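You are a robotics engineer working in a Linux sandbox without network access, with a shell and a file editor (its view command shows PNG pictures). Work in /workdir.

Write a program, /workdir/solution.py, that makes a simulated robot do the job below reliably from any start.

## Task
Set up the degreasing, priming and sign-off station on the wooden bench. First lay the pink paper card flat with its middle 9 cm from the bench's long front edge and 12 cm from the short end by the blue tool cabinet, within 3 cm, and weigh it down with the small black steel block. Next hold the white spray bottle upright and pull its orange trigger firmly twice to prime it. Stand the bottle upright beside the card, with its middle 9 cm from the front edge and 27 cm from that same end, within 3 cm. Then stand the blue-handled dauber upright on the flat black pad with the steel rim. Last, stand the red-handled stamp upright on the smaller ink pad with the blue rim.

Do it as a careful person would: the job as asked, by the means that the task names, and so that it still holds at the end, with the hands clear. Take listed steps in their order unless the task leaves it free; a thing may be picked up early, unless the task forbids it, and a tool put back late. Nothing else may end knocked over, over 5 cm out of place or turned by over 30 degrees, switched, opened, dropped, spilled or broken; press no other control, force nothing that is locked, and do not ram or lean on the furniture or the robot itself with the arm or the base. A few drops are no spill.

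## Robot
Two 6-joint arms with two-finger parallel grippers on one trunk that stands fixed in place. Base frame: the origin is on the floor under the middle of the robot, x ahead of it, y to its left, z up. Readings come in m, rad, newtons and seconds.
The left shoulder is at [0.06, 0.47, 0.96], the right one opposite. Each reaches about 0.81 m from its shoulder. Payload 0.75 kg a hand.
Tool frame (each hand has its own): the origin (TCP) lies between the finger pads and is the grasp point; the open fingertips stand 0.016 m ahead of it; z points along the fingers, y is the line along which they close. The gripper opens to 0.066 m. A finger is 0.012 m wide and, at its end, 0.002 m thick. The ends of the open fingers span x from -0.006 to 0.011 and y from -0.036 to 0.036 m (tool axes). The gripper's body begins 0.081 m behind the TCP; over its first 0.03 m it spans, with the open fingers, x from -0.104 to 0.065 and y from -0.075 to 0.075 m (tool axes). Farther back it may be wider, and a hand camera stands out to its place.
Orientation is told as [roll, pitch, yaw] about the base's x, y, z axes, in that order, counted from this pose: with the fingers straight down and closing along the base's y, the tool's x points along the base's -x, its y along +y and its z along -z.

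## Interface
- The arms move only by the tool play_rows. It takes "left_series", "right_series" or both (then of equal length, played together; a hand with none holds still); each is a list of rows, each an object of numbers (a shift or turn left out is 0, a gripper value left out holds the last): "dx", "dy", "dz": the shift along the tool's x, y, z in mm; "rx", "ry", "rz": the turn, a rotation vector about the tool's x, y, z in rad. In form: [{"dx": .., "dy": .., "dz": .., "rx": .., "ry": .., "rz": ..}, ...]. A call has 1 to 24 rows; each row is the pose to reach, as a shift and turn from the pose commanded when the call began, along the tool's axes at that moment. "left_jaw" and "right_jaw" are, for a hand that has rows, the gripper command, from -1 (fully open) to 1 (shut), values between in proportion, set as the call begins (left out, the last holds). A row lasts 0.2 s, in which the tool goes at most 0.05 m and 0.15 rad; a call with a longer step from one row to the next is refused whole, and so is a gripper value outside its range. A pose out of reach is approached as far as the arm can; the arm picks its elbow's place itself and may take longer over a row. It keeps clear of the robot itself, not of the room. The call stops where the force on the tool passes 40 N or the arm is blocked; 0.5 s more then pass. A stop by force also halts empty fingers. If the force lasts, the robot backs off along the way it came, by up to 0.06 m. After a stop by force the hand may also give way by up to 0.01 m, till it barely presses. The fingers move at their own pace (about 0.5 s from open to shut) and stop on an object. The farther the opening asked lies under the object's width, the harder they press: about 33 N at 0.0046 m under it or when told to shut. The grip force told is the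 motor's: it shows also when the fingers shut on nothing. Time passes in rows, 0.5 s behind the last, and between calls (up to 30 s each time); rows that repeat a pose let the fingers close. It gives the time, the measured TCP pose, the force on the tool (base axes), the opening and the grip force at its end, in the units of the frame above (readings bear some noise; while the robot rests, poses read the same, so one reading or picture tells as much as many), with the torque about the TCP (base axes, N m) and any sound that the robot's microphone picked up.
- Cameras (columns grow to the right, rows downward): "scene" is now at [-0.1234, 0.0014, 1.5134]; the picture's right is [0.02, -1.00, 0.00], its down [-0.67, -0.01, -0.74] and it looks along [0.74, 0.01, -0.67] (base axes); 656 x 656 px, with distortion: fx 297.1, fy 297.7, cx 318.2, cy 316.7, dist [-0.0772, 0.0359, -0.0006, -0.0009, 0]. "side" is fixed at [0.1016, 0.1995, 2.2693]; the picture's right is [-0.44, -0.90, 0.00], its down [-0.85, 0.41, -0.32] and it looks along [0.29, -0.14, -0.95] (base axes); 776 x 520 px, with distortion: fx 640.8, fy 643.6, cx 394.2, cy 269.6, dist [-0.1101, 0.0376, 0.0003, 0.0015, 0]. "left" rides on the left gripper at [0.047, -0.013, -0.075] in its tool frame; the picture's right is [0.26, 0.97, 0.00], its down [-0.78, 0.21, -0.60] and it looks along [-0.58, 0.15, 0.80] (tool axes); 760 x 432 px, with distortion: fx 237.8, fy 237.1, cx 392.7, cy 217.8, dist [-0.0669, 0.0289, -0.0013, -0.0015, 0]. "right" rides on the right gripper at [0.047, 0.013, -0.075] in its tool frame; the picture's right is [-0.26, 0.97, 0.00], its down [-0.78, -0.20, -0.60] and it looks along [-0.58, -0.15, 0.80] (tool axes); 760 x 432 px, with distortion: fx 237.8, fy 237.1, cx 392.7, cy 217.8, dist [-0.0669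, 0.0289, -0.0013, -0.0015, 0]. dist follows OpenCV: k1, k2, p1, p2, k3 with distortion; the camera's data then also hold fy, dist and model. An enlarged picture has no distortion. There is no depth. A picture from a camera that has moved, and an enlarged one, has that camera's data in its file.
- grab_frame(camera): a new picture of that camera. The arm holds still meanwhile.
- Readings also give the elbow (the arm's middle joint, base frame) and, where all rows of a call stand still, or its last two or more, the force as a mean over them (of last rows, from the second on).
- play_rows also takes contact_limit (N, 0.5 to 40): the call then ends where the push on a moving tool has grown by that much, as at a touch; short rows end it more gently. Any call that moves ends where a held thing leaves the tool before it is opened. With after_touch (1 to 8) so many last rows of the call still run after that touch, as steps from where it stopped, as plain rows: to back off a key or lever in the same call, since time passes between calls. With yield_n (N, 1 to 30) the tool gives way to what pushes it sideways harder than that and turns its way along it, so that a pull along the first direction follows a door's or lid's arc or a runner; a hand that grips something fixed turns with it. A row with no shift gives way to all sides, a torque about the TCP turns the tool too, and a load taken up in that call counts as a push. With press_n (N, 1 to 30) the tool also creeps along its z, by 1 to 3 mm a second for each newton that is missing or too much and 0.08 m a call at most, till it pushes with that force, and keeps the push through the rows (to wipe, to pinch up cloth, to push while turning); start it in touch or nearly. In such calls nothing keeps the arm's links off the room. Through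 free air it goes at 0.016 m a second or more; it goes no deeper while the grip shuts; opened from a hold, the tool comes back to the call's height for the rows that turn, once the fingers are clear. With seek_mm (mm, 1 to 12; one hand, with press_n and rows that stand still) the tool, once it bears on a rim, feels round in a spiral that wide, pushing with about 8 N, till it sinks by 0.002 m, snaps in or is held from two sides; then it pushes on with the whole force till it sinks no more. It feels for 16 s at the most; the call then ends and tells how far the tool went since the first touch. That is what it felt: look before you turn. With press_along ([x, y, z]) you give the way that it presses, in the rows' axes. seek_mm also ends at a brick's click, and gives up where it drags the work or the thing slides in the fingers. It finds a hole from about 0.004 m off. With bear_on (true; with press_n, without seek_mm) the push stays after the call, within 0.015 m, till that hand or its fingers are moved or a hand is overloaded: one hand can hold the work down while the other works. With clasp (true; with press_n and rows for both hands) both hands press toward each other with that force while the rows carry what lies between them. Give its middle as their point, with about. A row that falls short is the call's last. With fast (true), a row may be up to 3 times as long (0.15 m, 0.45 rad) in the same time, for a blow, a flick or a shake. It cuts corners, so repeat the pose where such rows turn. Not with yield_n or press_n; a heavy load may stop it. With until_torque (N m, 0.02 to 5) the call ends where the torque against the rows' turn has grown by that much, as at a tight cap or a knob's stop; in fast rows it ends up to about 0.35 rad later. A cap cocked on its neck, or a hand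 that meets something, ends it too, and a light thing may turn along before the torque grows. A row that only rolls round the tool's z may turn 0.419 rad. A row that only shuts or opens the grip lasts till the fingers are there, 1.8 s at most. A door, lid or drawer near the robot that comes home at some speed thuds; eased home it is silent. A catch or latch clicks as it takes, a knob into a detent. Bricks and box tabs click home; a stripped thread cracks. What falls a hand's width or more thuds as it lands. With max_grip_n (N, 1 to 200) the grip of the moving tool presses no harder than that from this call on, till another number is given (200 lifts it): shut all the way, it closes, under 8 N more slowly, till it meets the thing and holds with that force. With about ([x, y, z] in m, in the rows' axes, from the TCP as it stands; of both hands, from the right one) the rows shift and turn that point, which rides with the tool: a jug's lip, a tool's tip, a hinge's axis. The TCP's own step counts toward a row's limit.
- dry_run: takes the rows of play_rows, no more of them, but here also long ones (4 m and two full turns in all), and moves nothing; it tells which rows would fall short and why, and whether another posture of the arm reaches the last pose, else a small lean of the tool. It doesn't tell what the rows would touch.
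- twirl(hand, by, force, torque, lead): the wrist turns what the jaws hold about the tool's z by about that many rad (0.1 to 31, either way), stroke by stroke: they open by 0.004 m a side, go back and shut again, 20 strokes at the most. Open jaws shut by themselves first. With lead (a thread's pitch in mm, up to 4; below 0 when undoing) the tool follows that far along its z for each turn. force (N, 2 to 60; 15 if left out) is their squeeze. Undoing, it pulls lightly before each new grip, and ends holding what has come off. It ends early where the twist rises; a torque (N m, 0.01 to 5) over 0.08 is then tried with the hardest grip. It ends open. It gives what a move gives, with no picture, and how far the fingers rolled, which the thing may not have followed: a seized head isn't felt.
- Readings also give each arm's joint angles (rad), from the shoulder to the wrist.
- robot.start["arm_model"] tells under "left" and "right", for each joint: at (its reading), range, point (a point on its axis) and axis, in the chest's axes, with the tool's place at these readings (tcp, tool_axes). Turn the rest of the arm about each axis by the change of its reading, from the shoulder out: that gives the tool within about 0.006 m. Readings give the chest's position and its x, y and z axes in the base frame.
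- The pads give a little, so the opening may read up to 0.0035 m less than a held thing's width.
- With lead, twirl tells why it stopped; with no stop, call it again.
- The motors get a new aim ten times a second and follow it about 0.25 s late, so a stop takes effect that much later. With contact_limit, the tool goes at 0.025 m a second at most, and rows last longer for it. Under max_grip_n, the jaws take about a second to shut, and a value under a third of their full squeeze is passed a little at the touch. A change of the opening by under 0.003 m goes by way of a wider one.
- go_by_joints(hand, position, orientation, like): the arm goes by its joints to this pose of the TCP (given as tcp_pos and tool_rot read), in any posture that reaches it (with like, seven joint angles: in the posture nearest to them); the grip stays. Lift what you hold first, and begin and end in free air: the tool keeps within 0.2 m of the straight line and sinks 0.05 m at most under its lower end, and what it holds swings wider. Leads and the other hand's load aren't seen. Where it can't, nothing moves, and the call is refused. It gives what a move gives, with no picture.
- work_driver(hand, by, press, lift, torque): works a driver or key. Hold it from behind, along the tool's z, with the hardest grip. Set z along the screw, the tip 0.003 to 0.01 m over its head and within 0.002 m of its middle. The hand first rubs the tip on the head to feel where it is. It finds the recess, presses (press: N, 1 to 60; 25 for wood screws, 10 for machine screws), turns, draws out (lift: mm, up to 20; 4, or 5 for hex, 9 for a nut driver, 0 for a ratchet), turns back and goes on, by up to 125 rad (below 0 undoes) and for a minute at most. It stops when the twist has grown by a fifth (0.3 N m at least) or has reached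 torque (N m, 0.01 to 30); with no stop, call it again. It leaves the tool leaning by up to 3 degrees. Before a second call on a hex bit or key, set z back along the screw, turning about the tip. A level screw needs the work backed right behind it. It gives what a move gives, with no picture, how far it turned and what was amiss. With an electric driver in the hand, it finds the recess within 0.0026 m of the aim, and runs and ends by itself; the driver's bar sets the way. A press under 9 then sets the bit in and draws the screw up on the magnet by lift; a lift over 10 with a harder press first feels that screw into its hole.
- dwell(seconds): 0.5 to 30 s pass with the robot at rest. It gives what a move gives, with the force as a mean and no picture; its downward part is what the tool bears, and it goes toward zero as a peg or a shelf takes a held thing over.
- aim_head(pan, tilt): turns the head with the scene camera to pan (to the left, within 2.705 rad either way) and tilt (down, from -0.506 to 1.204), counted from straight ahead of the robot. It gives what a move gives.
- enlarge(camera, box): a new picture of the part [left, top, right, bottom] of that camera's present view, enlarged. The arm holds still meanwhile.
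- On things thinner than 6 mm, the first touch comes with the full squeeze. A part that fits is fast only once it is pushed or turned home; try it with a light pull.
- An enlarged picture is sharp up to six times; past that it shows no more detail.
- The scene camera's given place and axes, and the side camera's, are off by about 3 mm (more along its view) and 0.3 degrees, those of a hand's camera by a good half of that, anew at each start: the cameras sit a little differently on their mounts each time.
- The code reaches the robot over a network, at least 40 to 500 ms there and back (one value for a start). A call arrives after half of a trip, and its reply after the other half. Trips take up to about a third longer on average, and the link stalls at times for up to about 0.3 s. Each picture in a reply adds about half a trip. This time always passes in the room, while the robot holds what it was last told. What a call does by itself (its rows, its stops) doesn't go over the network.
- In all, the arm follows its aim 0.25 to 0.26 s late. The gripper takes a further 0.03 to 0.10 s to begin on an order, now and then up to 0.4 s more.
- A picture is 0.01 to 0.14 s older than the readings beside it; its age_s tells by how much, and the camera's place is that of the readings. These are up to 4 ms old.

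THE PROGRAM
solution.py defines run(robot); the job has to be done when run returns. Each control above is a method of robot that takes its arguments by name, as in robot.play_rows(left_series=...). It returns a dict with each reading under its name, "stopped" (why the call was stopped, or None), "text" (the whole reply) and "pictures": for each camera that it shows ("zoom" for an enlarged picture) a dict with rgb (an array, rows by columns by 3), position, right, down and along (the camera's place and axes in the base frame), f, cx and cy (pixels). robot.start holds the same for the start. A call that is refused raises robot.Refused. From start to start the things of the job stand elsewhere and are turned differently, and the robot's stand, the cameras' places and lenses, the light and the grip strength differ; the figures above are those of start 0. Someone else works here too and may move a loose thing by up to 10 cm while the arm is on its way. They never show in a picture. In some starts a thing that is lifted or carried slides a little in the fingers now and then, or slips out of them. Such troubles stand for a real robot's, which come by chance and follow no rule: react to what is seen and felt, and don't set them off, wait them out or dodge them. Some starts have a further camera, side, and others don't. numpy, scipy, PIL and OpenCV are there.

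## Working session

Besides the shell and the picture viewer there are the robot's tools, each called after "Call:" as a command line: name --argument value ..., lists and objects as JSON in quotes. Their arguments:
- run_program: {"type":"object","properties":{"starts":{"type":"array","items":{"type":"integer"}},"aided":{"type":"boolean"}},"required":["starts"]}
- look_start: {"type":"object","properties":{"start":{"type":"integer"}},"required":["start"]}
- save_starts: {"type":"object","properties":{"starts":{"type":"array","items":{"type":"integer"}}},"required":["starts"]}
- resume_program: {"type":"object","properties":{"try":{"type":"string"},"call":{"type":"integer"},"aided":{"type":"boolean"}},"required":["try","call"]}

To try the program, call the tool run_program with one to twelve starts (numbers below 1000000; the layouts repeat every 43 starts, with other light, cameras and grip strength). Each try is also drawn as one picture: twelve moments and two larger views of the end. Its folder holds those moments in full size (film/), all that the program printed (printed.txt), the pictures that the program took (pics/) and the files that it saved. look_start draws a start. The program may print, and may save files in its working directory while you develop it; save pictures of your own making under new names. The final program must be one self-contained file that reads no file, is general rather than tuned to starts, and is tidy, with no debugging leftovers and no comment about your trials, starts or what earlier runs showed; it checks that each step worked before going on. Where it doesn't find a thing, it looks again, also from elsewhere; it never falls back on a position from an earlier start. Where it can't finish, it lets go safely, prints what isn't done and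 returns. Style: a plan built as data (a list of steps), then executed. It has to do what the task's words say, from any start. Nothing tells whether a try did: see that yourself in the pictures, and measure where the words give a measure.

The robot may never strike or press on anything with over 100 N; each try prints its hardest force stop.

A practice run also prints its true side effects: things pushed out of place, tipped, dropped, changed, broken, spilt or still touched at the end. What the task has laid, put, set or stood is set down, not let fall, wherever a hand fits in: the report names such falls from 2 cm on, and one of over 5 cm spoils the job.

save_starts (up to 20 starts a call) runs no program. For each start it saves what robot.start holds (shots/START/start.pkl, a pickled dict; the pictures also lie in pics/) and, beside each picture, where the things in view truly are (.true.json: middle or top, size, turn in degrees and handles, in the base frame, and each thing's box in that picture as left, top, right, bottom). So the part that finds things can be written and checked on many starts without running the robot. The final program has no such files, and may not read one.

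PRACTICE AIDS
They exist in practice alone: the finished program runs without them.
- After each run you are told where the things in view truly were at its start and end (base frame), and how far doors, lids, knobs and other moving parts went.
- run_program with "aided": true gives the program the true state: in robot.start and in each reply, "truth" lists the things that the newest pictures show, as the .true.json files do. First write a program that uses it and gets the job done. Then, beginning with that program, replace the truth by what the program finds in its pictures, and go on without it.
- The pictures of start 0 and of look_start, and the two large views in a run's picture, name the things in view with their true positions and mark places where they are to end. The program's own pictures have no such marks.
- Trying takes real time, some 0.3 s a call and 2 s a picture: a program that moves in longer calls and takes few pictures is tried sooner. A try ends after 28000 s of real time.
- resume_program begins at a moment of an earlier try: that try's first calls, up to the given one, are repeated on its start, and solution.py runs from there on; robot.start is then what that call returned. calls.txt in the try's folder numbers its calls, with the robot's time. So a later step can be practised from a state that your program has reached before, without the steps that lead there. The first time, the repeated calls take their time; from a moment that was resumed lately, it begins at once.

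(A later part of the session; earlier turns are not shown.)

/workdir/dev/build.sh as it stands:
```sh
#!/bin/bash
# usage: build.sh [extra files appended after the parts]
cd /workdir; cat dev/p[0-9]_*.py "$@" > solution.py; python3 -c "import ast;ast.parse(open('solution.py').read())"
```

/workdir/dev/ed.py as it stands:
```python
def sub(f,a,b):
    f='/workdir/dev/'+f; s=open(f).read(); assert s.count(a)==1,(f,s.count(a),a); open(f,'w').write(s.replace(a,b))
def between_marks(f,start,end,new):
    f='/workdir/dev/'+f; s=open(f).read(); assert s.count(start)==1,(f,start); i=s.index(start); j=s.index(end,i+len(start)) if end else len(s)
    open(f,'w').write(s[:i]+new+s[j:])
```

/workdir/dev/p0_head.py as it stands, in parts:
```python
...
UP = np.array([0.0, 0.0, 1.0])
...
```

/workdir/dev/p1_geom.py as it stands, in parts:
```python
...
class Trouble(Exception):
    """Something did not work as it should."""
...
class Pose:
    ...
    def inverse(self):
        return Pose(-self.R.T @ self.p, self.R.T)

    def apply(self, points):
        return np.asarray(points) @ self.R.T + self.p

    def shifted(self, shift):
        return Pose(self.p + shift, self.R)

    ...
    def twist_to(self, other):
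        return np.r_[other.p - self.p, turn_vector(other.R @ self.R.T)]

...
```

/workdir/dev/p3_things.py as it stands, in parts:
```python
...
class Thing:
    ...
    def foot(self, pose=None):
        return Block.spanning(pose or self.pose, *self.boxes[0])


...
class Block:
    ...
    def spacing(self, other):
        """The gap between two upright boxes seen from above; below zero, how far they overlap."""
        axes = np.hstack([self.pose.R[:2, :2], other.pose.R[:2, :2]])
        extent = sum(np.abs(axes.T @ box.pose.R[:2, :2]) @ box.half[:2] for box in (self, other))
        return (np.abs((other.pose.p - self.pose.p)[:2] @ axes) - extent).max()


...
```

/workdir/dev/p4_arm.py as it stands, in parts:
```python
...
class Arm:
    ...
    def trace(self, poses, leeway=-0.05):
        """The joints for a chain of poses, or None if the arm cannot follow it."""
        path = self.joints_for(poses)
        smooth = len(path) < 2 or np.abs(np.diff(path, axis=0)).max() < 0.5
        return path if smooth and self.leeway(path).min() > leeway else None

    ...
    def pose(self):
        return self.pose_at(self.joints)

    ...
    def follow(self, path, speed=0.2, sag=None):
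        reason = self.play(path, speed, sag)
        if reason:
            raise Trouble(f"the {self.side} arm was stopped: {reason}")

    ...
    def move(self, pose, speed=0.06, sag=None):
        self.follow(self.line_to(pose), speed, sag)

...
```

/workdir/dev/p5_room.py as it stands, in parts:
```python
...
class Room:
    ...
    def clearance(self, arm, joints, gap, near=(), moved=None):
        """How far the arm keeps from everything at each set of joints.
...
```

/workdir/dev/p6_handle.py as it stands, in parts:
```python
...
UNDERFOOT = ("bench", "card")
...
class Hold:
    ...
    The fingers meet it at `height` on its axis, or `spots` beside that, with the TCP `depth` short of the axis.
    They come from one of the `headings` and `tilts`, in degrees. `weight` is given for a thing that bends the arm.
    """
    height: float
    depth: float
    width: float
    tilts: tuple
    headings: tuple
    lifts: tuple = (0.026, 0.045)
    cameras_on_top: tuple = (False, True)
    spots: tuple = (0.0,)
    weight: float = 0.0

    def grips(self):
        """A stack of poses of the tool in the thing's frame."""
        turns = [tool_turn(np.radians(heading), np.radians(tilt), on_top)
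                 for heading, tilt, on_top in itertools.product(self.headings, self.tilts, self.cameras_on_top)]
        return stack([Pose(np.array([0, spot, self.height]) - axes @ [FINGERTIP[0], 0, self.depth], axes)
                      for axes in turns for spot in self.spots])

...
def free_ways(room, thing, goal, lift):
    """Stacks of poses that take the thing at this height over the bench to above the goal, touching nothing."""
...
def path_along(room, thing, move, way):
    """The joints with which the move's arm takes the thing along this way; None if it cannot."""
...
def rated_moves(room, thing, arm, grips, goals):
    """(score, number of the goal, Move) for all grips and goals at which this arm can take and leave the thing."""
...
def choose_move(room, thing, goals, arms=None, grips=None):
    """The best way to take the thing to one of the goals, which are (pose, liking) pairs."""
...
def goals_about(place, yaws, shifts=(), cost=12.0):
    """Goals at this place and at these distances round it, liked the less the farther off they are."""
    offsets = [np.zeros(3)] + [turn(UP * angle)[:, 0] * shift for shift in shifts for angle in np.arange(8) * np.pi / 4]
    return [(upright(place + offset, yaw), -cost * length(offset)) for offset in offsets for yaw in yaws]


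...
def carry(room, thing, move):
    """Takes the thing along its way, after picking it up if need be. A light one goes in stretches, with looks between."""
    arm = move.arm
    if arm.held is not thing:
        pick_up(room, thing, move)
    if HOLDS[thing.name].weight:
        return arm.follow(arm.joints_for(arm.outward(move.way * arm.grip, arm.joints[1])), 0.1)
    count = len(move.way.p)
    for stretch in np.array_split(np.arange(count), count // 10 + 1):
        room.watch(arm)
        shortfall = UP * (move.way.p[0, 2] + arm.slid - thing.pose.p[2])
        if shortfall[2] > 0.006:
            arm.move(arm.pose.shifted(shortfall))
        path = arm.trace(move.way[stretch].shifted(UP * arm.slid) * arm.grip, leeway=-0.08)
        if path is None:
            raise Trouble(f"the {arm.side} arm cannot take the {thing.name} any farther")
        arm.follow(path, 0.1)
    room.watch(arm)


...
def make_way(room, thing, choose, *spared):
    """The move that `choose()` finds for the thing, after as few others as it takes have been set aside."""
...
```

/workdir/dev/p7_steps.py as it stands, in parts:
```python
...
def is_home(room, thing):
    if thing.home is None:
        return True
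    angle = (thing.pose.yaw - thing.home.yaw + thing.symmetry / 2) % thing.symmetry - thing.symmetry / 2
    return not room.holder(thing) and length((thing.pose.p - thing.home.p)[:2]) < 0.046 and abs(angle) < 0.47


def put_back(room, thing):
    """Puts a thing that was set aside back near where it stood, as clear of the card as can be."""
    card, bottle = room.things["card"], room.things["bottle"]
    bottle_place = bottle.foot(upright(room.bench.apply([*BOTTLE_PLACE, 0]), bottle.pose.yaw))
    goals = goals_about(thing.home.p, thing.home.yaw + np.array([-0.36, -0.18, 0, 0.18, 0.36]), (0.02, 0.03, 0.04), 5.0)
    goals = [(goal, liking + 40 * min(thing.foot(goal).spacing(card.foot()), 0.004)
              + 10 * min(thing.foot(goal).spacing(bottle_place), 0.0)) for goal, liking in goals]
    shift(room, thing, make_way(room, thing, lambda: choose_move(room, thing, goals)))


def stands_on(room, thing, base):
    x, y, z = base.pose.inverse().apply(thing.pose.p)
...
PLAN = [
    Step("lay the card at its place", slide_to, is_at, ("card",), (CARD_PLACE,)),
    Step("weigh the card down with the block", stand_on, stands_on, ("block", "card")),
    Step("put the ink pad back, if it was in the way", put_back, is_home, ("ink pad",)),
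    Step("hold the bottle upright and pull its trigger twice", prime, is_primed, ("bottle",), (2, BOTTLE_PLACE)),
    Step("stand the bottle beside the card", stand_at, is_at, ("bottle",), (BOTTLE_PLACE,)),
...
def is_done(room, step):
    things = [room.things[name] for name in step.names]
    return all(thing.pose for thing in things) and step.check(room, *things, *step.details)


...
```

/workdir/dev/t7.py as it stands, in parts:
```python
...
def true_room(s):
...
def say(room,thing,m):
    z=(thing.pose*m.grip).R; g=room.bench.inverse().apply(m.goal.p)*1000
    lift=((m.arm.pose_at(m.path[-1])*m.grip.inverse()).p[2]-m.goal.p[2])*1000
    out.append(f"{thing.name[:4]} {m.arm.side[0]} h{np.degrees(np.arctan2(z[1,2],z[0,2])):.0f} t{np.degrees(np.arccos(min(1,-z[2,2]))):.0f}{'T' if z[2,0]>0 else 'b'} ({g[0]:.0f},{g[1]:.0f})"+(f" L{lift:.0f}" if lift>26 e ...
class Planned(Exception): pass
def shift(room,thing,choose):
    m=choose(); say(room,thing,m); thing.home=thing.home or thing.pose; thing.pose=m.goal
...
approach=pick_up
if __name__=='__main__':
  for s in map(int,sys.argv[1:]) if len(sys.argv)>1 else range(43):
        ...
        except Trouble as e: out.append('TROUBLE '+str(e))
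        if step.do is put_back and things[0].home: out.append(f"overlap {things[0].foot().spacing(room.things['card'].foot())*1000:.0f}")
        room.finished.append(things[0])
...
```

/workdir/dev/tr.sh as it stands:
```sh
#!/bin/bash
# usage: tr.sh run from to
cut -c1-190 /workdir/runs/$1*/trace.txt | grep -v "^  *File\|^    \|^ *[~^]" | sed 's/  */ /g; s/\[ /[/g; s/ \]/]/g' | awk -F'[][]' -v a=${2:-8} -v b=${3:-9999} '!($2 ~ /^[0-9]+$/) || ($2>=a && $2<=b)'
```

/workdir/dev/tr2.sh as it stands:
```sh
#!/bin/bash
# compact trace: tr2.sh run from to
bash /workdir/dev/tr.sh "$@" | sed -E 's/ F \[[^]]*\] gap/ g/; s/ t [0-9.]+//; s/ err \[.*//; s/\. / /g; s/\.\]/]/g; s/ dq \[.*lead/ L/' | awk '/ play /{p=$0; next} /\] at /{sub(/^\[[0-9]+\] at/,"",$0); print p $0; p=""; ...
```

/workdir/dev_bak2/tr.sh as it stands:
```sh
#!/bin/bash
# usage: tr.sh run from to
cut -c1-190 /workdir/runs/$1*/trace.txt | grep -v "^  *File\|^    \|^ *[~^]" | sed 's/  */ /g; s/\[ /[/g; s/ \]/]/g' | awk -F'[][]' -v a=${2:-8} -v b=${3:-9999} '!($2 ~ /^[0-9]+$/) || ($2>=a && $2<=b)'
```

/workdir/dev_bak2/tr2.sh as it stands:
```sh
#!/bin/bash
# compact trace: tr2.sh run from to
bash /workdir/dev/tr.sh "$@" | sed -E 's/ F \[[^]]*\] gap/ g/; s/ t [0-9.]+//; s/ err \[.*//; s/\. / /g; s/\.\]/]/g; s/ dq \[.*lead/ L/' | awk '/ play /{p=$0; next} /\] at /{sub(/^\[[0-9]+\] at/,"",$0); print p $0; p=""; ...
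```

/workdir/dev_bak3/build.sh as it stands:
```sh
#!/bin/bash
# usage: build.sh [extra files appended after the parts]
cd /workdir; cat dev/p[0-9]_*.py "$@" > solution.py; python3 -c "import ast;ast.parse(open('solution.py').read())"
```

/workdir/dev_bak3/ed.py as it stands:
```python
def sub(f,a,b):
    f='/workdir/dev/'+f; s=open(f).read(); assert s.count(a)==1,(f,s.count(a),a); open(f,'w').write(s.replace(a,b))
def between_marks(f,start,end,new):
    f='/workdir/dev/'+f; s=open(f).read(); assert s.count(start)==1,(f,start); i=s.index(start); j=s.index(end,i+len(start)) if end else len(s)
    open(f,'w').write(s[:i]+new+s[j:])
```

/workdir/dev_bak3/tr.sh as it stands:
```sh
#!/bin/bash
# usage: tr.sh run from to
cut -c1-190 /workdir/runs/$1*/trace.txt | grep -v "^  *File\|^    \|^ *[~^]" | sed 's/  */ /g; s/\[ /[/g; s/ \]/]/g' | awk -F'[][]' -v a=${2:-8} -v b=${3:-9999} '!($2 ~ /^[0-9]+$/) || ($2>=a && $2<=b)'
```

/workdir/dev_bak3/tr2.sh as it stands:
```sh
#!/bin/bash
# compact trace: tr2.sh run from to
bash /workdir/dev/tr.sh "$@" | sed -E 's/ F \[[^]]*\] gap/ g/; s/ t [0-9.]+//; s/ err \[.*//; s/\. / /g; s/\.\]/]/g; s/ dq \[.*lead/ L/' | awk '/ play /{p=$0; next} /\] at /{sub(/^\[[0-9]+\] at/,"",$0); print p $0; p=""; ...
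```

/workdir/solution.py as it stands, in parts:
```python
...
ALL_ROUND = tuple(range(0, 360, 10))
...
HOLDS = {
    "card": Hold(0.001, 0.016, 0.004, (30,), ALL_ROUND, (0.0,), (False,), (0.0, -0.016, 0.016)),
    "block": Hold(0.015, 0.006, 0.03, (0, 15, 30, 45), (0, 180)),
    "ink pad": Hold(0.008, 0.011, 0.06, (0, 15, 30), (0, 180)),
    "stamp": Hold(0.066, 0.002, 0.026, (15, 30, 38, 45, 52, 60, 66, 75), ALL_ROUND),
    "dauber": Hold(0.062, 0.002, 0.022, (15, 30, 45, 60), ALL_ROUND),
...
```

```bash
cd /workdir; python3 - <<'E'
exec(open('/workdir/dev/ed.py').read())
sub('p7_steps.py','''    shift(room, thing, make_way(room, thing, lambda: choose_move(room, thing, goals)))
''','''    shift(room, thing, make_way(room, thing, lambda: choose_move(room, thing, goals)))
    if is_home(room, thing):
        thing.home = None
''')
between_marks('t7.py','    lift=((m.arm','class Planned','''    lift=(m.way.p[-1,2]-m.goal.p[2])*1000; path=path_along(room,thing,m,m.way)
    out.append(f"{thing.name[:4]} {m.arm.side[0]} h{np.degrees(np.arctan2(z[1,2],z[0,2])):.0f} t{np.degrees(np.arccos(min(1,-z[2,2]))):.0f}{'T' if z[2,0]>0 else 'b'} ({g[0]:.0f},{g[1]:.0f})"+(f" L{lift:.0f}" if lift>27 else '')+(f" n{len(m.way.p)}" if len(m.way.p)>45 else ''))
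''')
between_marks('t7.py','def shift(room','if __name__','''def shift(room,thing,m):
    say(room,thing,m); thing.home=thing.home or thing.pose; thing.pose=m.goal
def carry(room,thing,m,**k):
    shift(room,thing,m); raise Planned
reach_for=carry
''')
sub('t7.py',"if step.do is put_back and things[0].home: out.append(","if step.do is put_back and things[0].foot().spacing(room.things['card'].foot())<0.003: out.append(")
E
(python3 dev/t7.py $(seq 0 2 42) > /tmp/a.txt 2>&1 &  python3 dev/t7.py $(seq 1 2 42) > /tmp/b.txt 2>&1; wait); sort -n /tmp/a.txt /tmp/b.txt | cut -c1-260
```

```text
0 4s card r h30 t30b (90,120) | bloc r h0 t0b (90,120) | bott l h-90 t90T (90,278) | daub l h-62 t30T (133,481) | stam r h61 t52T (217,103)
1 5s card r h10 t30b (90,129) | bloc r h99 t15T (90,129) n77 | bott l h-70 t90T (80,288) | daub l h1 t30T (45,564) | stam r h-12 t52T (261,102)
2 5s card r h110 t30b (90,120) | bloc r h0 t30T (90,120) | bott l h-90 t80T (90,278) | daub l h91 t15T (98,556) | stam r h38 t66T (244,264)
3 8s stam r h-20 t52T (220,40) | card r h120 t30b (90,120) | bloc r h0 t0b (90,120) | bott l h-90 t90T (90,278) | daub l h55 t45T (33,572) | stam r h-10 t45T (260,118)
4 5s ink  r h102 t30T (200,160) | card r h20 t30b (73,120) | bloc r h0 t30T (57,120) | ink  r h73 t30T (158,113) | overlap -10 | bott l h-60 t90T (90,278) | daub l h56 t45T (130,576) | stam r h32 t52T (158,113)
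5 5s ink  r h73 t30T (220,220) | card r h20 t30b (73,120) | bloc r h0 t0b (57,120) | ink  r h44 t30T (160,115) | overlap -11 | bott l h-60 t90T (80,288) | daub l h9 t45T (110,610) | stam r h36 t60T (160,115)
6 7s ink  r h40 t30b (220,200) | card r h0 t30b (90,103) | bloc r h0 t0b (101,92) | ink  r h11 t30T (98,175) | overlap -9 | bott l h-90 t90T (90,278) | daub l h75 t45T (94,584) | stam r h51 t52T (98,175)
7 5s card r h-0 t30b (90,120) | bloc r h-4 t30T (90,120) | bott l h-90 t90T (90,278) | daub l h8 t30T (110,515) | stam r h53 t60T (256,273)
8 7s stam r h-15 t52T (240,80) | card r h70 t30b (90,120) | bloc r h0 t0b (90,120) | bott l h-60 t90T (42,370) | bott r h82 t90T (90,270) | daub l h-71 t45T (92,602) | stam r h55 t60T (253,216)
9 9s stam r h-41 t45T (220,180) | card r h110 t30b (84,126) | bloc r h0 t0b (84,126) | bott l h-90 t90T (64,369) | bott r h92 t90T (90,270) | daub l h60 t45T (71,587) | stam r h49 t45T (178,42)
10 5s stam r h54 t45T (220,220) | card r h10 t30b (90,120) | bloc r h0 t15T (90,120) | bott l h-90 t90T (90,278) | daub l h9 t30T (52,535) | stam r h64 t52T (234,111)
11 6s stam r h-14 t52T (240,60) | card r h-50 t30b (90,120) | bloc r h-0 t30T (90,120) | bott l h-70 t90T (90,278) | daub l h2 t30T (80,571) | stam r h56 t60T (272,175)
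12 4s ink  r h-6 t30b (240,260) | card r h-20 t30b (73,120) | bloc r h-73 t15T (73,120) | ink  r h23 t30b (197,176) | bott l h-70 t90T (80,288) | daub l h40 t45T (128,512) | stam r h31 t45T (197,176)
13 6s stam r h-40 t52T (220,60) | card r h0 t30b (90,120) | bloc r h62 t15T (90,120) | bott l h-70 t90T (86,340) | bott r h82 t90T (90,270) | daub l h62 t30T (48,671) | stam r h20 t45T (283,258)
14 5s stam r h10 t38T (220,180) | card r h40 t30b (90,120) | bloc r h-23 t15T (90,120) | bott l h-90 t90T (90,278) | daub l h58 t45T (111,507) | stam r h70 t60T (267,78)
15 5s stam r h-24 t45T (220,60) | card r h10 t30b (90,120) | bloc r h0 t0b (90,120) | bott l h-70 t90T (80,288) | daub l h6 t30T (99,676) | stam r h56 t60T (259,235)
16 3s card r h-0 t30b (90,120) | bloc r h-8 t30T (90,120) | bott l h-90 t90T (90,278) | daub l h-47 t45T (65,554) | stam r h56 t52T (200,207)
17 3s card r h30 t30b (90,120) | bloc r h0 t45T (90,120) | bott l h-90 t90T (90,278) | daub l h77 t30T (118,500) | stam r h45 t60T (233,240)
18 5s card r h-20 t30b (90,120) | bloc r h-89 t30T (90,120) | bott l h-70 t90T (99,365) | bott r h82 t90T (90,270) | daub l h-5 t30T (84,504) | stam r h-2 t38T (277,138)
19 3s card r h120 t30b (90,120) | bloc r h0 t0b (90,120) | bott l h-90 t90T (90,278) | daub l h22 t30T (82,527) | stam r h-1 t52T (279,163)
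20 5s card r h-0 t30b (90,120) | bloc r h51 t15T (90,120) | bott l h-90 t90T (90,278) | daub l h43 t45T (56,476) | TROUBLE no way was found to move the stamp
21 4s ink  r h8 t15T (160,40) | card r h30 t30b (90,137) | bloc r h-12 t30T (90,153) | ink  r h8 t30T (78,65) | overlap 2 | bott l h-90 t90T (90,278) | daub l h58 t45T (132,670) | stam r h39 t45T (78,65)
22 4s stam r h52 t52T (220,220) | card r h10 t30b (90,120) | bloc r h-5 t30T (90,120) | bott l h-60 t90T (80,288) | daub l h57 t45T (116,521) | stam r h62 t60T (267,104)
23 3s card r h-30 t30b (81,120) | bloc r h-37 t30T (81,120) | bott l h-90 t90T (90,278) | daub l h64 t30T (73,485) | stam r h92 t60T (249,232)
24 2s card r h10 t30b (90,120) | bloc r h0 t30T (90,120) | bott l h-70 t90T (90,278) | daub l h76 t45T (98,526) | stam r h64 t52T (246,57)
25 3s card r h60 t30b (81,120) | bloc r h62 t30T (81,120) | bott l h-80 t90T (76,357) | bott r h82 t90T (90,270) | daub l h35 t60T (39,474) | stam r h64 t38T (258,258)
26 6s stam r h-49 t45T (140,40) | card r h-50 t30b (90,120) | bloc r h0 t15T (90,120) | bott l h-90 t90T (90,278) | daub l h45 t45T (79,530) | stam r h-39 t52T (268,113)
27 5s stam r h-14 t52T (220,60) | card r h10 t30b (90,120) | bloc r h-0 t15T (90,120) | bott l h-90 t90T (90,278) | daub l h-68 t30T (133,467) | stam r h46 t52T (234,208)
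28 3s card r h-0 t30b (90,137) | bloc r h0 t0b (90,137) | bott l h-100 t90T (90,278) | daub l h45 t45T (93,518) | stam r h-40 t30T (271,204)
29 4s card r h-50 t30b (90,120) | bloc r h73 t15T (90,120) | bott l h-60 t90T (90,278) | daub l h27 t30T (41,533) | TROUBLE no way was found to move the stamp
30 3s card r h130 t30b (90,120) | bloc r h0 t0b (90,120) | bott l h-90 t90T (90,278) | daub l h-84 t15T (43,502) | stam r h-6 t52T (292,170)
31 6s stam r h-29 t52T (200,40) | card r h0 t30b (90,120) | bloc r h31 t15T (90,120) | bott l h-80 t90T (50,331) | bott r h90 t90T (90,270) | daub l h40 t60T (112,528) | stam r h61 t52T (236,252)
32 5s stam r h-20 t52T (240,80) | card r h110 t30b (90,120) | bloc r h-17 t15T (90,120) | bott l h-90 t90T (90,278) | daub l h30 t15T (58,604) | stam r h0 t38T (257,181)
33 3s card r h0 t30b (90,120) | bloc r h-31 t15T (90,120) | bott l h-90 t90T (90,278) | daub l h7 t30T (119,568) | stam r h46 t60T (210,256)
34 3s card r h10 t30b (90,120) | bloc r h93 t30T (90,120) | bott l h-90 t90T (90,278) | daub l h11 t30T (56,485) | stam r h-20 t45T (286,154)
35 5s stam r h-41 t38T (200,40) | card r h20 t30b (90,120) | bloc r h0 t15T (90,120) | bott l h-90 t90T (90,278) | daub l h74 t45T (115,496) | stam r h49 t52T (214,168)
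36 3s card r h-0 t30b (81,120) | bloc r h-75 t15T (81,120) | bott l h-90 t90T (90,278) | daub l h-32 t30T (59,637) | stam r h28 t45T (266,122)
37 2s card r h-40 t30b (90,120) | bloc r h-6 t30T (90,120) | bott l h-60 t90T (80,288) | daub l h57 t45T (121,532) | stam r h-7 t52T (282,205)
38 4s ink  r h17 t30T (240,180) | card r h30 t30b (84,126) | bloc r h0 t30T (72,115) | ink  r h17 t30T (112,190) | overlap -7 | bott l h-70 t90T (80,288) | daub l h-74 t45T (83,518) | stam r h36 t38T (112,190)
39 10s stam r h-1 t38T (220,200) | card r h-0 t30b (90,120) | bloc r h0 t0b (90,120) | bott l h-70 t90T (80,288) | daub l h-87 t45T (39,592) | TROUBLE no way was found to move the stamp
40 2s card r h10 t30b (90,137) | bloc r h5 t15T (82,137) | bott l h-90 t90T (90,278) | daub l h60 t45T (100,532) | stam r h-9 t38T (277,204)
41 4s ink  r h12 t15b (220,200) L45 | card r h10 t30b (90,103) | bloc r h0 t0b (90,87) | ink  r h41 t15b (91,169) | overlap -3 | bott l h-90 t90T (90,278) | daub l h28 t15T (93,567) | stam r h55 t38T (91,169)
42 3s card r h130 t30b (90,120) | bloc r h0 t0b (90,120) | bott l h-90 t90T (90,278) | daub l h-81 t15T (127,612) | stam r h47 t60T (235,156)
```

```bash
cd /workdir; python3 - <<'E'
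exec(open('/workdir/dev/ed.py').read())
sub('p6_handle.py','lifts: tuple = (0.026, 0.045)','lifts: tuple = (0.026, 0.045, 0.017)')
sub('p6_handle.py','''        shortfall = UP * (move.way.p[0, 2] + arm.slid - thing.pose.p[2])
        if shortfall[2] > 0.006:
            arm.move(arm.pose.shifted(shortfall))
        path = arm.trace(move.way[stretch].shifted(UP * arm.slid) * arm.grip, leeway=-0.08)
        if path is None:
            raise Trouble(f"the {arm.side} arm cannot take the {thing.name} any farther")
        arm.follow(path, 0.1)
''','''        poses = move.way[stretch].shifted(UP * arm.slid)
        path = arm.trace(poses * arm.grip, leeway=-0.08)
        if path is None or room.clearance(arm, path, arm.gap, UNDERFOOT).min() < -0.005:
            raise Trouble(f"the {arm.side} arm cannot take the {thing.name} any farther")
        shortfall = poses.p[0, 2] - thing.pose.p[2]
        if shortfall > 0.006:
            arm.move(arm.pose.shifted(UP * shortfall))
        arm.follow(path, 0.1)
''')
E
python3 dev/t7.py 20 29 39 | cut -c1-260; bash dev/build.sh dev/dbg.py
```

```text
20 5s card r h-0 t30b (90,120) | bloc r h51 t15T (90,120) | bott l h-90 t90T (90,278) | daub l h43 t45T (56,476) | TROUBLE no way was found to move the stamp
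29 5s card r h-50 t30b (90,120) | bloc r h73 t15T (90,120) | bott l h-60 t90T (90,278) | daub l h27 t30T (41,533) | TROUBLE no way was found to move the stamp
39 10s stam r h-1 t38T (220,200) | card r h-0 t30b (90,120) | bloc r h0 t0b (90,120) | bott l h-70 t90T (80,288) | daub l h-87 t45T (39,592) | TROUBLE no way was found to move the stamp
```

Call:
run_program --starts '[5,8,34,20,39]' --aided true

```text
start 5: the program ran to its end; ended at 166 s after 102 calls; force stops 0; side effects: ink pad was pushed out of place; picture: runs/021_start5/film.png
truly, at the start (base frame, m): index card middle [0.507, -0.148, 0.901], turned 180.0 degrees; fitting bench top top [0.78, 0.8, 0.9], turned -90.0 degrees; setting block middle [0.48, -0.37, 0.912], turned 180.0 degrees; spray bottle middle [0.468, 0.069, 1.035], turned 90.0 degrees; spray bottle trigger middle [0.468, 0.033, 1.125], turned to -0.0 degrees (shut 0.0, open 20.0); primer dauber middle [0.581, 0.343, 0.942], turned 39.0 degrees; primer pad middle [0.54, 0.21, 0.909], turned -69.0 degrees; rubber stamp middle [0.713, -0.347, 0.939], turned 36.0 degrees; ink pad middle [0.55, -0.285, 0.907], turned 73.0 degrees
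truly, at the end (base frame, m): index card middle [0.505, -0.285, 0.901], turned 180.0 degrees; fitting bench top top [0.78, 0.8, 0.9], turned -90.0 degrees; setting block middle [0.495, -0.283, 0.915], turned -179.0 degrees; spray bottle middle [0.468, 0.069, 1.035], turned 90.0 degrees; spray bottle trigger middle [0.468, 0.033, 1.125], turned to -0.0 degrees (shut 0.0, open 20.0); primer dauber middle [0.581, 0.343, 0.942], turned 39.0 degrees; primer pad middle [0.54, 0.21, 0.909], turned -69.0 degrees; rubber stamp middle [0.713, -0.347, 0.939], turned 36.0 degrees; ink pad middle [0.668, -0.126, 0.907], turned 45.0 degrees; plastic cup middle [0.55, 0.51, 0.95], turned 180.0 degrees; kitchen scale tare button middle [0.514, 0.675, 0.919], slid to -0.0 (shut 0.0, open 0.002); kitchen scale middle [0.6, 0.73, 0.909], turned -90.0 degrees
truly, parts that move: spray bottle trigger turns from 0 (shut) to 20 (open) degrees: -0 at the start, -0 to -0 on the way, -0 at the end; kitchen scale tare button slides from 0 (shut) to 2 (open) mm: -0 at the start, -0 to -0 on the way, -0 at the end; warming oven heat dial turns from 0 (shut) to 270 (open) degrees: -0 at the start, -0 to -0 on the way, -0 at the end; warming oven door turns from 0 (shut) to 110 (open) degrees: 0 at the start, 0 to 0 on the way, 0 at the end; right fitting bench drawer slides from 0 (shut) to 465 (open) mm: 0 at the start, 0 to 0 on the way, 0 at the end
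Setback: the right hand does not see the ink pad.
Planning anew: the ink pad is not where it was.
Setback: no way was found to move the ink pad.
Setback: no way was found to move the ink pad.
Setback: no way was found to move the ink pad.
Setback: no way was found to move the ink pad.
Stopping: there were too many setbacks.
Not done: put the ink pad back, if it was in the way; hold the bottle upright and pull its trigger twice; stand the bottle beside the card; stand the dauber on the primer pad; stand the stamp on the ink pad.

start 8: the program ran to its end; ended at 381 s after 195 calls; force stops 0; side effects: none; picture: runs/021_start8/film.png
truly, at the start (base frame, m): index card middle [0.567, -0.18, 0.901], turned -180.0 degrees; fitting bench top top [0.83, 0.75, 0.9], turned -90.0 degrees; setting block middle [0.53, -0.42, 0.912], turned -180.0 degrees; spray bottle middle [0.522, -0.082, 1.035], turned 90.0 degrees; spray bottle trigger middle [0.522, -0.118, 1.125], turned to -0.0 degrees (shut 0.0, open 20.0); primer dauber middle [0.544, 0.274, 0.942], turned 59.0 degrees; primer pad middle [0.572, 0.152, 0.909], turned -117.0 degrees; rubber stamp middle [0.565, -0.301, 0.939], turned 125.0 degrees; ink pad middle [0.733, -0.234, 0.907], turned -83.0 degrees; plastic cup middle [0.6, 0.46, 0.95], turned -180.0 degrees; kitchen scale tare button middle [0.564, 0.625, 0.919], slid to -0.0 (shut 0.0, open 0.002); kitchen scale middle [0.65, 0.68, 0.909], turned -90.0 degrees; adhesive nozzle middle [0.74, 0.405, 0.93], turned -180.0 degrees; adhesive nozzle middle [0.77, 0.485, 0.93], turned -180.0 degrees
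truly, at the end (base frame, m): index card middle [0.573, -0.33, 0.901], turned -180.0 degrees; fitting bench top top [0.83, 0.75, 0.9], turned -90.0 degrees; setting block middle [0.575, -0.331, 0.915], turned -180.0 degrees; spray bottle middle [0.572, -0.187, 1.035], turned 88.0 degrees; spray bottle trigger middle [0.57, -0.224, 1.125], turned to -0.0 degrees (shut 0.0, open 20.0); primer dauber middle [0.569, 0.153, 0.961], turned 60.0 degrees; primer pad middle [0.572, 0.152, 0.909], turned -117.0 degrees; rubber stamp middle [0.732, -0.235, 0.953], turned 127.0 degrees; ink pad middle [0.733, -0.234, 0.907], turned -83.0 degrees; kitchen scale tare button middle [0.564, 0.625, 0.919], slid to -0.0 (shut 0.0, open 0.002); plastic cup middle [0.6, 0.46, 0.95], turned -180.0 degrees
truly, parts that move: spray bottle trigger turns from 0 (shut) to 20 (open) degrees: -0 at the start, -0 to 20 on the way, -0 at the end; kitchen scale tare button slides from 0 (shut) to 2 (open) mm: -0 at the start, -0 to -0 on the way, -0 at the end; warming oven heat dial turns from 0 (shut) to 270 (open) degrees: -0 at the start, -0 to -0 on the way, -0 at the end; warming oven door turns from 0 (shut) to 110 (open) degrees: 0 at the start, 0 to 0 on the way, 0 at the end; right fitting bench drawer slides from 0 (shut) to 465 (open) mm: 0 at the start, 0 to 0 on the way, 0 at the end
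Planning anew: the card is not where it was.
All steps are done.

start 34: the program ran to its end; ended at 234 s after 148 calls; force stops 0; side effects: none; picture: runs/021_start34/film.png
truly, at the start (base frame, m): index card middle [0.429, -0.249, 0.901], turned 180.0 degrees; fitting bench top top [0.73, 0.85, 0.9], turned -90.0 degrees; setting block middle [0.404, -0.326, 0.912], turned -87.0 degrees; spray bottle middle [0.411, -0.034, 1.035], turned 90.0 degrees; spray bottle trigger middle [0.411, -0.07, 1.125], turned to -0.0 degrees (shut 0.0, open 20.0); primer dauber middle [0.478, 0.397, 0.942], turned -159.0 degrees; primer pad middle [0.436, 0.135, 0.909], turned -123.0 degrees; rubber stamp middle [0.592, -0.32, 0.939], turned 140.0 degrees; ink pad middle [0.666, -0.196, 0.907], turned 36.0 degrees; warming oven door middle [0.711, -0.134, 1.215], turned to 0.0 degrees (shut 0.0, open 110.0); warming oven heat dial middle [0.694, -0.24, 0.972], turned to -0.0 degrees (shut 0.0, open 270.0)
truly, at the end (base frame, m): index card middle [0.472, -0.23, 0.901], turned -179.0 degrees; fitting bench top top [0.73, 0.85, 0.9], turned -90.0 degrees; setting block middle [0.475, -0.227, 0.915], turned -89.0 degrees; spray bottle middle [0.481, -0.076, 1.035], turned 88.0 degrees; spray bottle trigger middle [0.48, -0.112, 1.125], turned to -0.0 degrees (shut 0.0, open 20.0); primer dauber middle [0.434, 0.134, 0.961], turned -142.0 degrees; primer pad middle [0.436, 0.135, 0.909], turned -123.0 degrees; rubber stamp middle [0.669, -0.197, 0.953], turned 153.0 degrees; ink pad middle [0.667, -0.196, 0.907], turned 36.0 degrees; plastic cup middle [0.5, 0.56, 0.95], turned 180.0 degrees; kitchen scale tare button middle [0.464, 0.725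, 0.919], slid to -0.0 (shut 0.0, open 0.002); kitchen scale middle [0.55, 0.78, 0.909], turned -90.0 degrees; adhesive nozzle middle [0.64, 0.505, 0.93], turned 180.0 degrees
truly, parts that move: spray bottle trigger turns from 0 (shut) to 20 (open) degrees: -0 at the start, -0 to 20 on the way, -0 at the end; warming oven door turns from 0 (shut) to 110 (open) degrees: 0 at the start, 0 to 0 on the way, 0 at the end; warming oven heat dial turns from 0 (shut) to 270 (open) degrees: -0 at the start, -0 to -0 on the way, -0 at the end; kitchen scale tare button slides from 0 (shut) to 2 (open) mm: -0 at the start, -0 to -0 on the way, -0 at the end; right fitting bench drawer slides from 0 (shut) to 465 (open) mm: 0 at the start, 0 to 0 on the way, 0 at the end
All steps are done.

start 20: the program ran to its end; ended at 240 s after 151 calls; force stops 0; side effects: none; picture: runs/021_start20/film.png
truly, at the start (base frame, m): index card middle [0.427, -0.234, 0.901], turned 180.0 degrees; fitting bench top top [0.73, 0.85, 0.9], turned -90.0 degrees; setting block middle [0.432, -0.33, 0.912], turned 51.0 degrees; spray bottle middle [0.413, -0.063, 1.035], turned 90.0 degrees; spray bottle trigger middle [0.413, -0.099, 1.125], turned to -0.0 degrees (shut 0.0, open 20.0); primer dauber middle [0.461, 0.232, 0.942], turned 133.0 degrees; primer pad middle [0.436, 0.126, 0.909], turned -109.0 degrees; rubber stamp middle [0.66, -0.266, 0.939], turned -51.0 degrees; ink pad middle [0.615, -0.077, 0.907], turned -3.0 degrees; plastic cup middle [0.5, 0.56, 0.95], turned 180.0 degrees; kitchen scale tare button middle [0.464, 0.725, 0.919], slid to -0.0 (shut 0.0, open 0.002); adhesive nozzle middle [0.64, 0.505, 0.93], turned 180.0 degrees
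truly, at the end (base frame, m): index card middle [0.473, -0.226, 0.901], turned -180.0 degrees; fitting bench top top [0.73, 0.85, 0.9], turned -90.0 degrees; setting block middle [0.476, -0.223, 0.915], turned 61.0 degrees; spray bottle middle [0.48, -0.071, 1.035], turned 99.0 degrees; spray bottle trigger middle [0.486, -0.107, 1.125], turned to -0.0 degrees (shut 0.0, open 20.0); primer dauber middle [0.433, 0.127, 0.961], turned 71.0 degrees; primer pad middle [0.436, 0.126, 0.909], turned -109.0 degrees; rubber stamp middle [0.612, -0.082, 0.953], turned -21.0 degrees; ink pad middle [0.615, -0.077, 0.907], turned -3.0 degrees; plastic cup middle [0.5, 0.56, 0.95], turned 180.0 degrees; kitchen scale tare button middle [0.464, 0.725, 0.919], slid to -0.0 (shut 0.0, open 0.002); adhesive nozzle middle [0.64, 0.505, 0.93], turned 180.0 degrees; kitchen scale middle [0.55, 0.78, 0.909], turned -90.0 degrees
truly, parts that move: spray bottle trigger turns from 0 (shut) to 20 (open) degrees: -0 at the start, -0 to 20 on the way, -0 at the end; kitchen scale tare button slides from 0 (shut) to 2 (open) mm: -0 at the start, -0 to -0 on the way, -0 at the end; warming oven heat dial turns from 0 (shut) to 270 (open) degrees: -0 at the start, -0 to -0 on the way, -0 at the end; warming oven door turns from 0 (shut) to 110 (open) degrees: 0 at the start, 0 to 0 on the way, 0 at the end; right fitting bench drawer slides from 0 (shut) to 465 (open) mm: 0 at the start, 0 to 0 on the way, 0 at the end
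Setback: no way was found to move the stamp.
All steps are done.

start 39: the program ran to its end; ended at 246 s after 157 calls; force stops 0; side effects: none; picture: runs/021_start39/film.png
truly, at the start (base frame, m): index card middle [0.444, -0.295, 0.901], turned 180.0 degrees; fitting bench top top [0.73, 0.8, 0.9], turned -90.0 degrees; setting block middle [0.455, -0.385, 0.912], turned -6.0 degrees; spray bottle middle [0.434, -0.033, 1.035], turned 90.0 degrees; spray bottle trigger middle [0.434, -0.069, 1.125], turned to -0.0 degrees (shut 0.0, open 20.0); primer dauber middle [0.505, 0.193, 0.942], turned 103.0 degrees; primer pad middle [0.419, 0.192, 0.909], turned -97.0 degrees; rubber stamp middle [0.534, -0.314, 0.939], turned 99.0 degrees; ink pad middle [0.657, -0.298, 0.907], turned 15.0 degrees; plastic cup middle [0.5, 0.51, 0.95], turned 180.0 degrees; kitchen scale tare button middle [0.464, 0.675, 0.919], slid to -0.0 (shut 0.0, open 0.002); adhesive nozzle middle [0.64, 0.455, 0.93], turned 180.0 degrees; adhesive nozzle middle [0.67, 0.535, 0.93], turned 180.0 degrees; kitchen scale middle [0.55, 0.73, 0.909], turned -90.0 degrees; sponge middle [0.7, 0.35, 0.916]; adhesive nozzle middle [0.745, 0.48, 0.93], turned 180.0 degrees
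truly, at the end (base frame, m): index card middle [0.477, -0.276, 0.901], turned 180.0 degrees; fitting bench top top [0.73, 0.8, 0.9], turned -90.0 degrees; setting block middle [0.478, -0.277, 0.915], turned 0.0 degrees; spray bottle middle [0.476, -0.124, 1.035], turned 96.0 degrees; spray bottle trigger middle [0.48, -0.16, 1.125], turned to -0.0 degrees (shut 0.0, open 20.0); primer dauber middle [0.418, 0.189, 0.961], turned 88.0 degrees; primer pad middle [0.419, 0.192, 0.909], turned -97.0 degrees; rubber stamp middle [0.651, -0.301, 0.953], turned 68.0 degrees; ink pad middle [0.657, -0.298, 0.907], turned 15.0 degrees; plastic cup middle [0.5, 0.51, 0.95], turned 180.0 degrees; kitchen scale tare button middle [0.464, 0.675, 0.919], slid to -0.0 (shut 0.0, open 0.002); kitchen scale middle [0.55, 0.73, 0.909], turned -90.0 degrees; adhesive nozzle middle [0.64, 0.455, 0.93], turned 180.0 degrees
truly, parts that move: spray bottle trigger turns from 0 (shut) to 20 (open) degrees: -0 at the start, -0 to 20 on the way, -0 at the end; kitchen scale tare button slides from 0 (shut) to 2 (open) mm: -0 at the start, -0 to -0 on the way, -0 at the end; warming oven door turns from 0 (shut) to 110 (open) degrees: 0 at the start, 0 to 0 on the way, 0 at the end; warming oven heat dial turns from 0 (shut) to 270 (open) degrees: -0 at the start, -0 to -0 on the way, -0 at the end; right fitting bench drawer slides from 0 (shut) to 465 (open) mm: 0 at the start, 0 to 0 on the way, 0 at the end
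All steps are done.
```

```bash
cd /workdir; bash dev/tr2.sh 021_start5 8 102 | grep -v "look right fix\|play r" | cut -c1-150
```

```text
[12] hand ink pad gone (0.39, 1.0) moved [0 0] 0 true [3.3 -2]
[13] TROUBLE the right hand does not see the ink pad
[18] STEP lay the card at its place
[18] choose card NONE [] 0.0
[18] choose card NONE ['stamp'] 0.0
[18] choose card right head -10 tilt 30 top False turn 0 goal [73 120 0] lift 0.0 0.5
[18] choose ink pad right head 73 tilt 30 top True turn -29 goal [220 220 0] lift 26.0 0.1
[20] hand ink pad seen (0.45, 1.0) moved [-0.7 0.5] 0 true [2.7 -1.2]
[22] hand ink pad seen (0.52, 1.0) moved [-0.5 0] 0 true [2.2 -1.2]
[24] hand ink pad seen (0.54, 1.0) moved [0.5 -0.5] 0 true [2.7 -1.7]
[31] slid 0.0 z 14.4 true (13.0, 1, array([3.3, -2.1]))
[34] slid 0.0 z 25.0 true (24.0, 0, array([2.3, -3.4]))
[36] slid 2.0 z 27.2 true (27.0, 0, array([3 , -2.8]))
[38] slid 2.0 z 28.0 true (27.0, 0, array([2.9, -2.7]))
[43] hand ink pad seen (0.57, 1.0) moved [-0.6 2] 0 true [3.1 -0.3]
[43] choose card right head -10 tilt 30 top False turn 0 goal [73 120 0] lift 0.0 0.6
[46] hand card seen (0.95, 1.0) moved [-0.3 -0.2] 0 true [3.8 -1.6]
[48] hand card seen (0.94, 0.92) moved [0 0] 0 true [3.8 -1.6]
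[50] hand card seen (0.93, 0.84) moved [-0.5 0] 0 true [3.3 -1.6]
[55] hand card seen (0.92, 0.76) moved [6.8 16.9] 1 true [3.5 -2.1]
[57] hand card seen (0.92, 0.76) moved [-0.1 0.8] 0 true [4.4 -1]
[60] hand card seen (0.93, 0.7) moved [-1.9 -3.3] -1 true [3.5 -2.3]
[60] DONE True {'card': [72.0, 117.0]}
[60] STEP weigh the card down with the block
[60] choose block right head -4 tilt 30 top True turn 4 goal [55.6 117 1] lift 26.0 0.6
[64] hand block seen (0.81, 1.0) moved [0.4 -0.9] 4 true [2.9 -3.2]
[66] hand block seen (0.86, 1.0) moved [-1.6 -0.8] 0 true [1.3 -4]
[68] hand block seen (0.85, 1.0) moved [0 0.5] -2 true [1.3 -3.5]
[72] slid 0.0 z 23.8 true (24.0, 1, array([-0.4, -2.4]))
[74] slid 0.0 z 28.2 true (27.0, 1, array([0.4, -3.6]))
[76] slid 0.0 z 27.9 true (27.0, 0, array([0 , -2.2]))
[81] hand block seen (0.84, 1.0) moved [1 -2.1] 0 true [1.8 -2.1]
[81] DONE True {'card': [72.0, 117.0], 'block': [60.0, 115.0]}
[81] STEP put the ink pad back, if it was in the way
[81] choose ink pad right head 45 tilt 30 top True turn 39 goal [155.8 113.7 0] lift 26.0 0.3
[86] hand ink pad seen (0.51, 1.0) moved [-0.3 -0.3] -1 true [2.7 -0.7]
[88] hand ink pad gone (0.26, 0.98) moved [0 0] 0 true [-12.3 -53.7]
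[89] head ink pad gone (0.4, 0.93) moved [0 0] 0 true [-12.3 -53.7]
[89] search ink pad head [674.3 -126.5 900] true (array([668., -126., 907]), 0)
[89] TROUBLE the ink pad is not where it was
[89] STEP put the ink pad back, if it was in the way
[89] choose ink pad NONE [] 0.1
[89] choose ink pad NONE ['stamp'] 0.1
[89] TROUBLE no way was found to move the ink pad
[94] STEP put the ink pad back, if it was in the way
[94] choose ink pad NONE [] 0.1
[94] choose ink pad NONE ['stamp'] 0.1
[94] TROUBLE no way was found to move the ink pad
[98] STEP put the ink pad back, if it was in the way
[98] choose ink pad NONE [] 0.1
[98] choose ink pad NONE ['stamp'] 0.1
[98] TROUBLE no way was found to move the ink pad
[102] STEP put the ink pad back, if it was in the way
[102] choose ink pad NONE [] 0.1
[102] choose ink pad NONE ['stamp'] 0.1
[102] TROUBLE no way was found to move the ink pad
[102] TROUBLE there were too many setbacks
```

```bash
cd /workdir; cat > /tmp/a.py <<'E'
__name__='x'
exec(open('/workdir/dev/t7.py').read())
for s in 20,29,39:
    room=true_room(s); out=[]
    for step in PLAN[:-1]:
        things=[room.things[n] for n in step.names]
        for _ in range(3):
            if is_done(room,step): break
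            try: step.do(room,*things,*step.details)
            except Planned: room.pulls=2*(step.do is prime or room.pulls>0)
    th,base=room.things['stamp'],room.things['ink pad']
    middle, yaws = base.pose.apply(UP * base.height), base.pose.yaw + np.radians(ALL_ROUND)
    goals = [(goal, liking - 0.4 * np.sin(goal.yaw - base.pose.yaw) ** 2) for goal, liking in goals_about(middle, yaws, (0.009,), 40.0)]
    ch=sorted(rated_moves(room,th,room.arms['right'],HOLDS['stamp'].grips(),goals),key=lambda c:-c[0]); print(s,len(ch),room.bench.inverse().apply(th.pose.p),room.bench.inverse().apply(base.pose.p))
    for k in (0,5,30,200,len(ch)//2):
        sc,n,m=ch[k]; z=(th.pose*m.grip).R
        print('  ',round(sc,2),f"h{np.degrees(np.arctan2(z[1,2],z[0,2])):.0f} t{np.degrees(np.arccos(-z[2,2])):.0f} turn {np.degrees(th.pose.twist_to(m.goal)[5]):.0f}",end=' ')
        for lift in HOLDS['stamp'].lifts:
            ws=free_ways(room,th,m.goal,lift); r=[]
            for w in ws:
                p=m.arm.trace(w*m.grip,0.0)
                r.append('X' if p is None else int(room.clearance(m.arm,p,0.026,UNDERFOOT,th).min()*1000))
            print(lift,r,end=' ')
        print()
E
python3 /tmp/a.py
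```

```text
20 141 [0.28  0.084 0.   ] [0.235 0.273 0.   ]
   1.23 h49 t60 turn 28 0.026 [-11, -8] 0.045 [-14, -11] 0.017 [] 
   1.11 h29 t52 turn 48 0.026 [-19] 0.045 [-20] 0.017 [] 
   0.78 h39 t52 turn 28 0.026 [-19, -19] 0.045 [-21, -20] 0.017 [] Traceback (most recent call last):
  File "/tmp/a.py", line 16, in <module>
    sc,n,m=ch[k]; z=(th.pose*m.grip).R
           ~~^^^
IndexError: list index out of range
```

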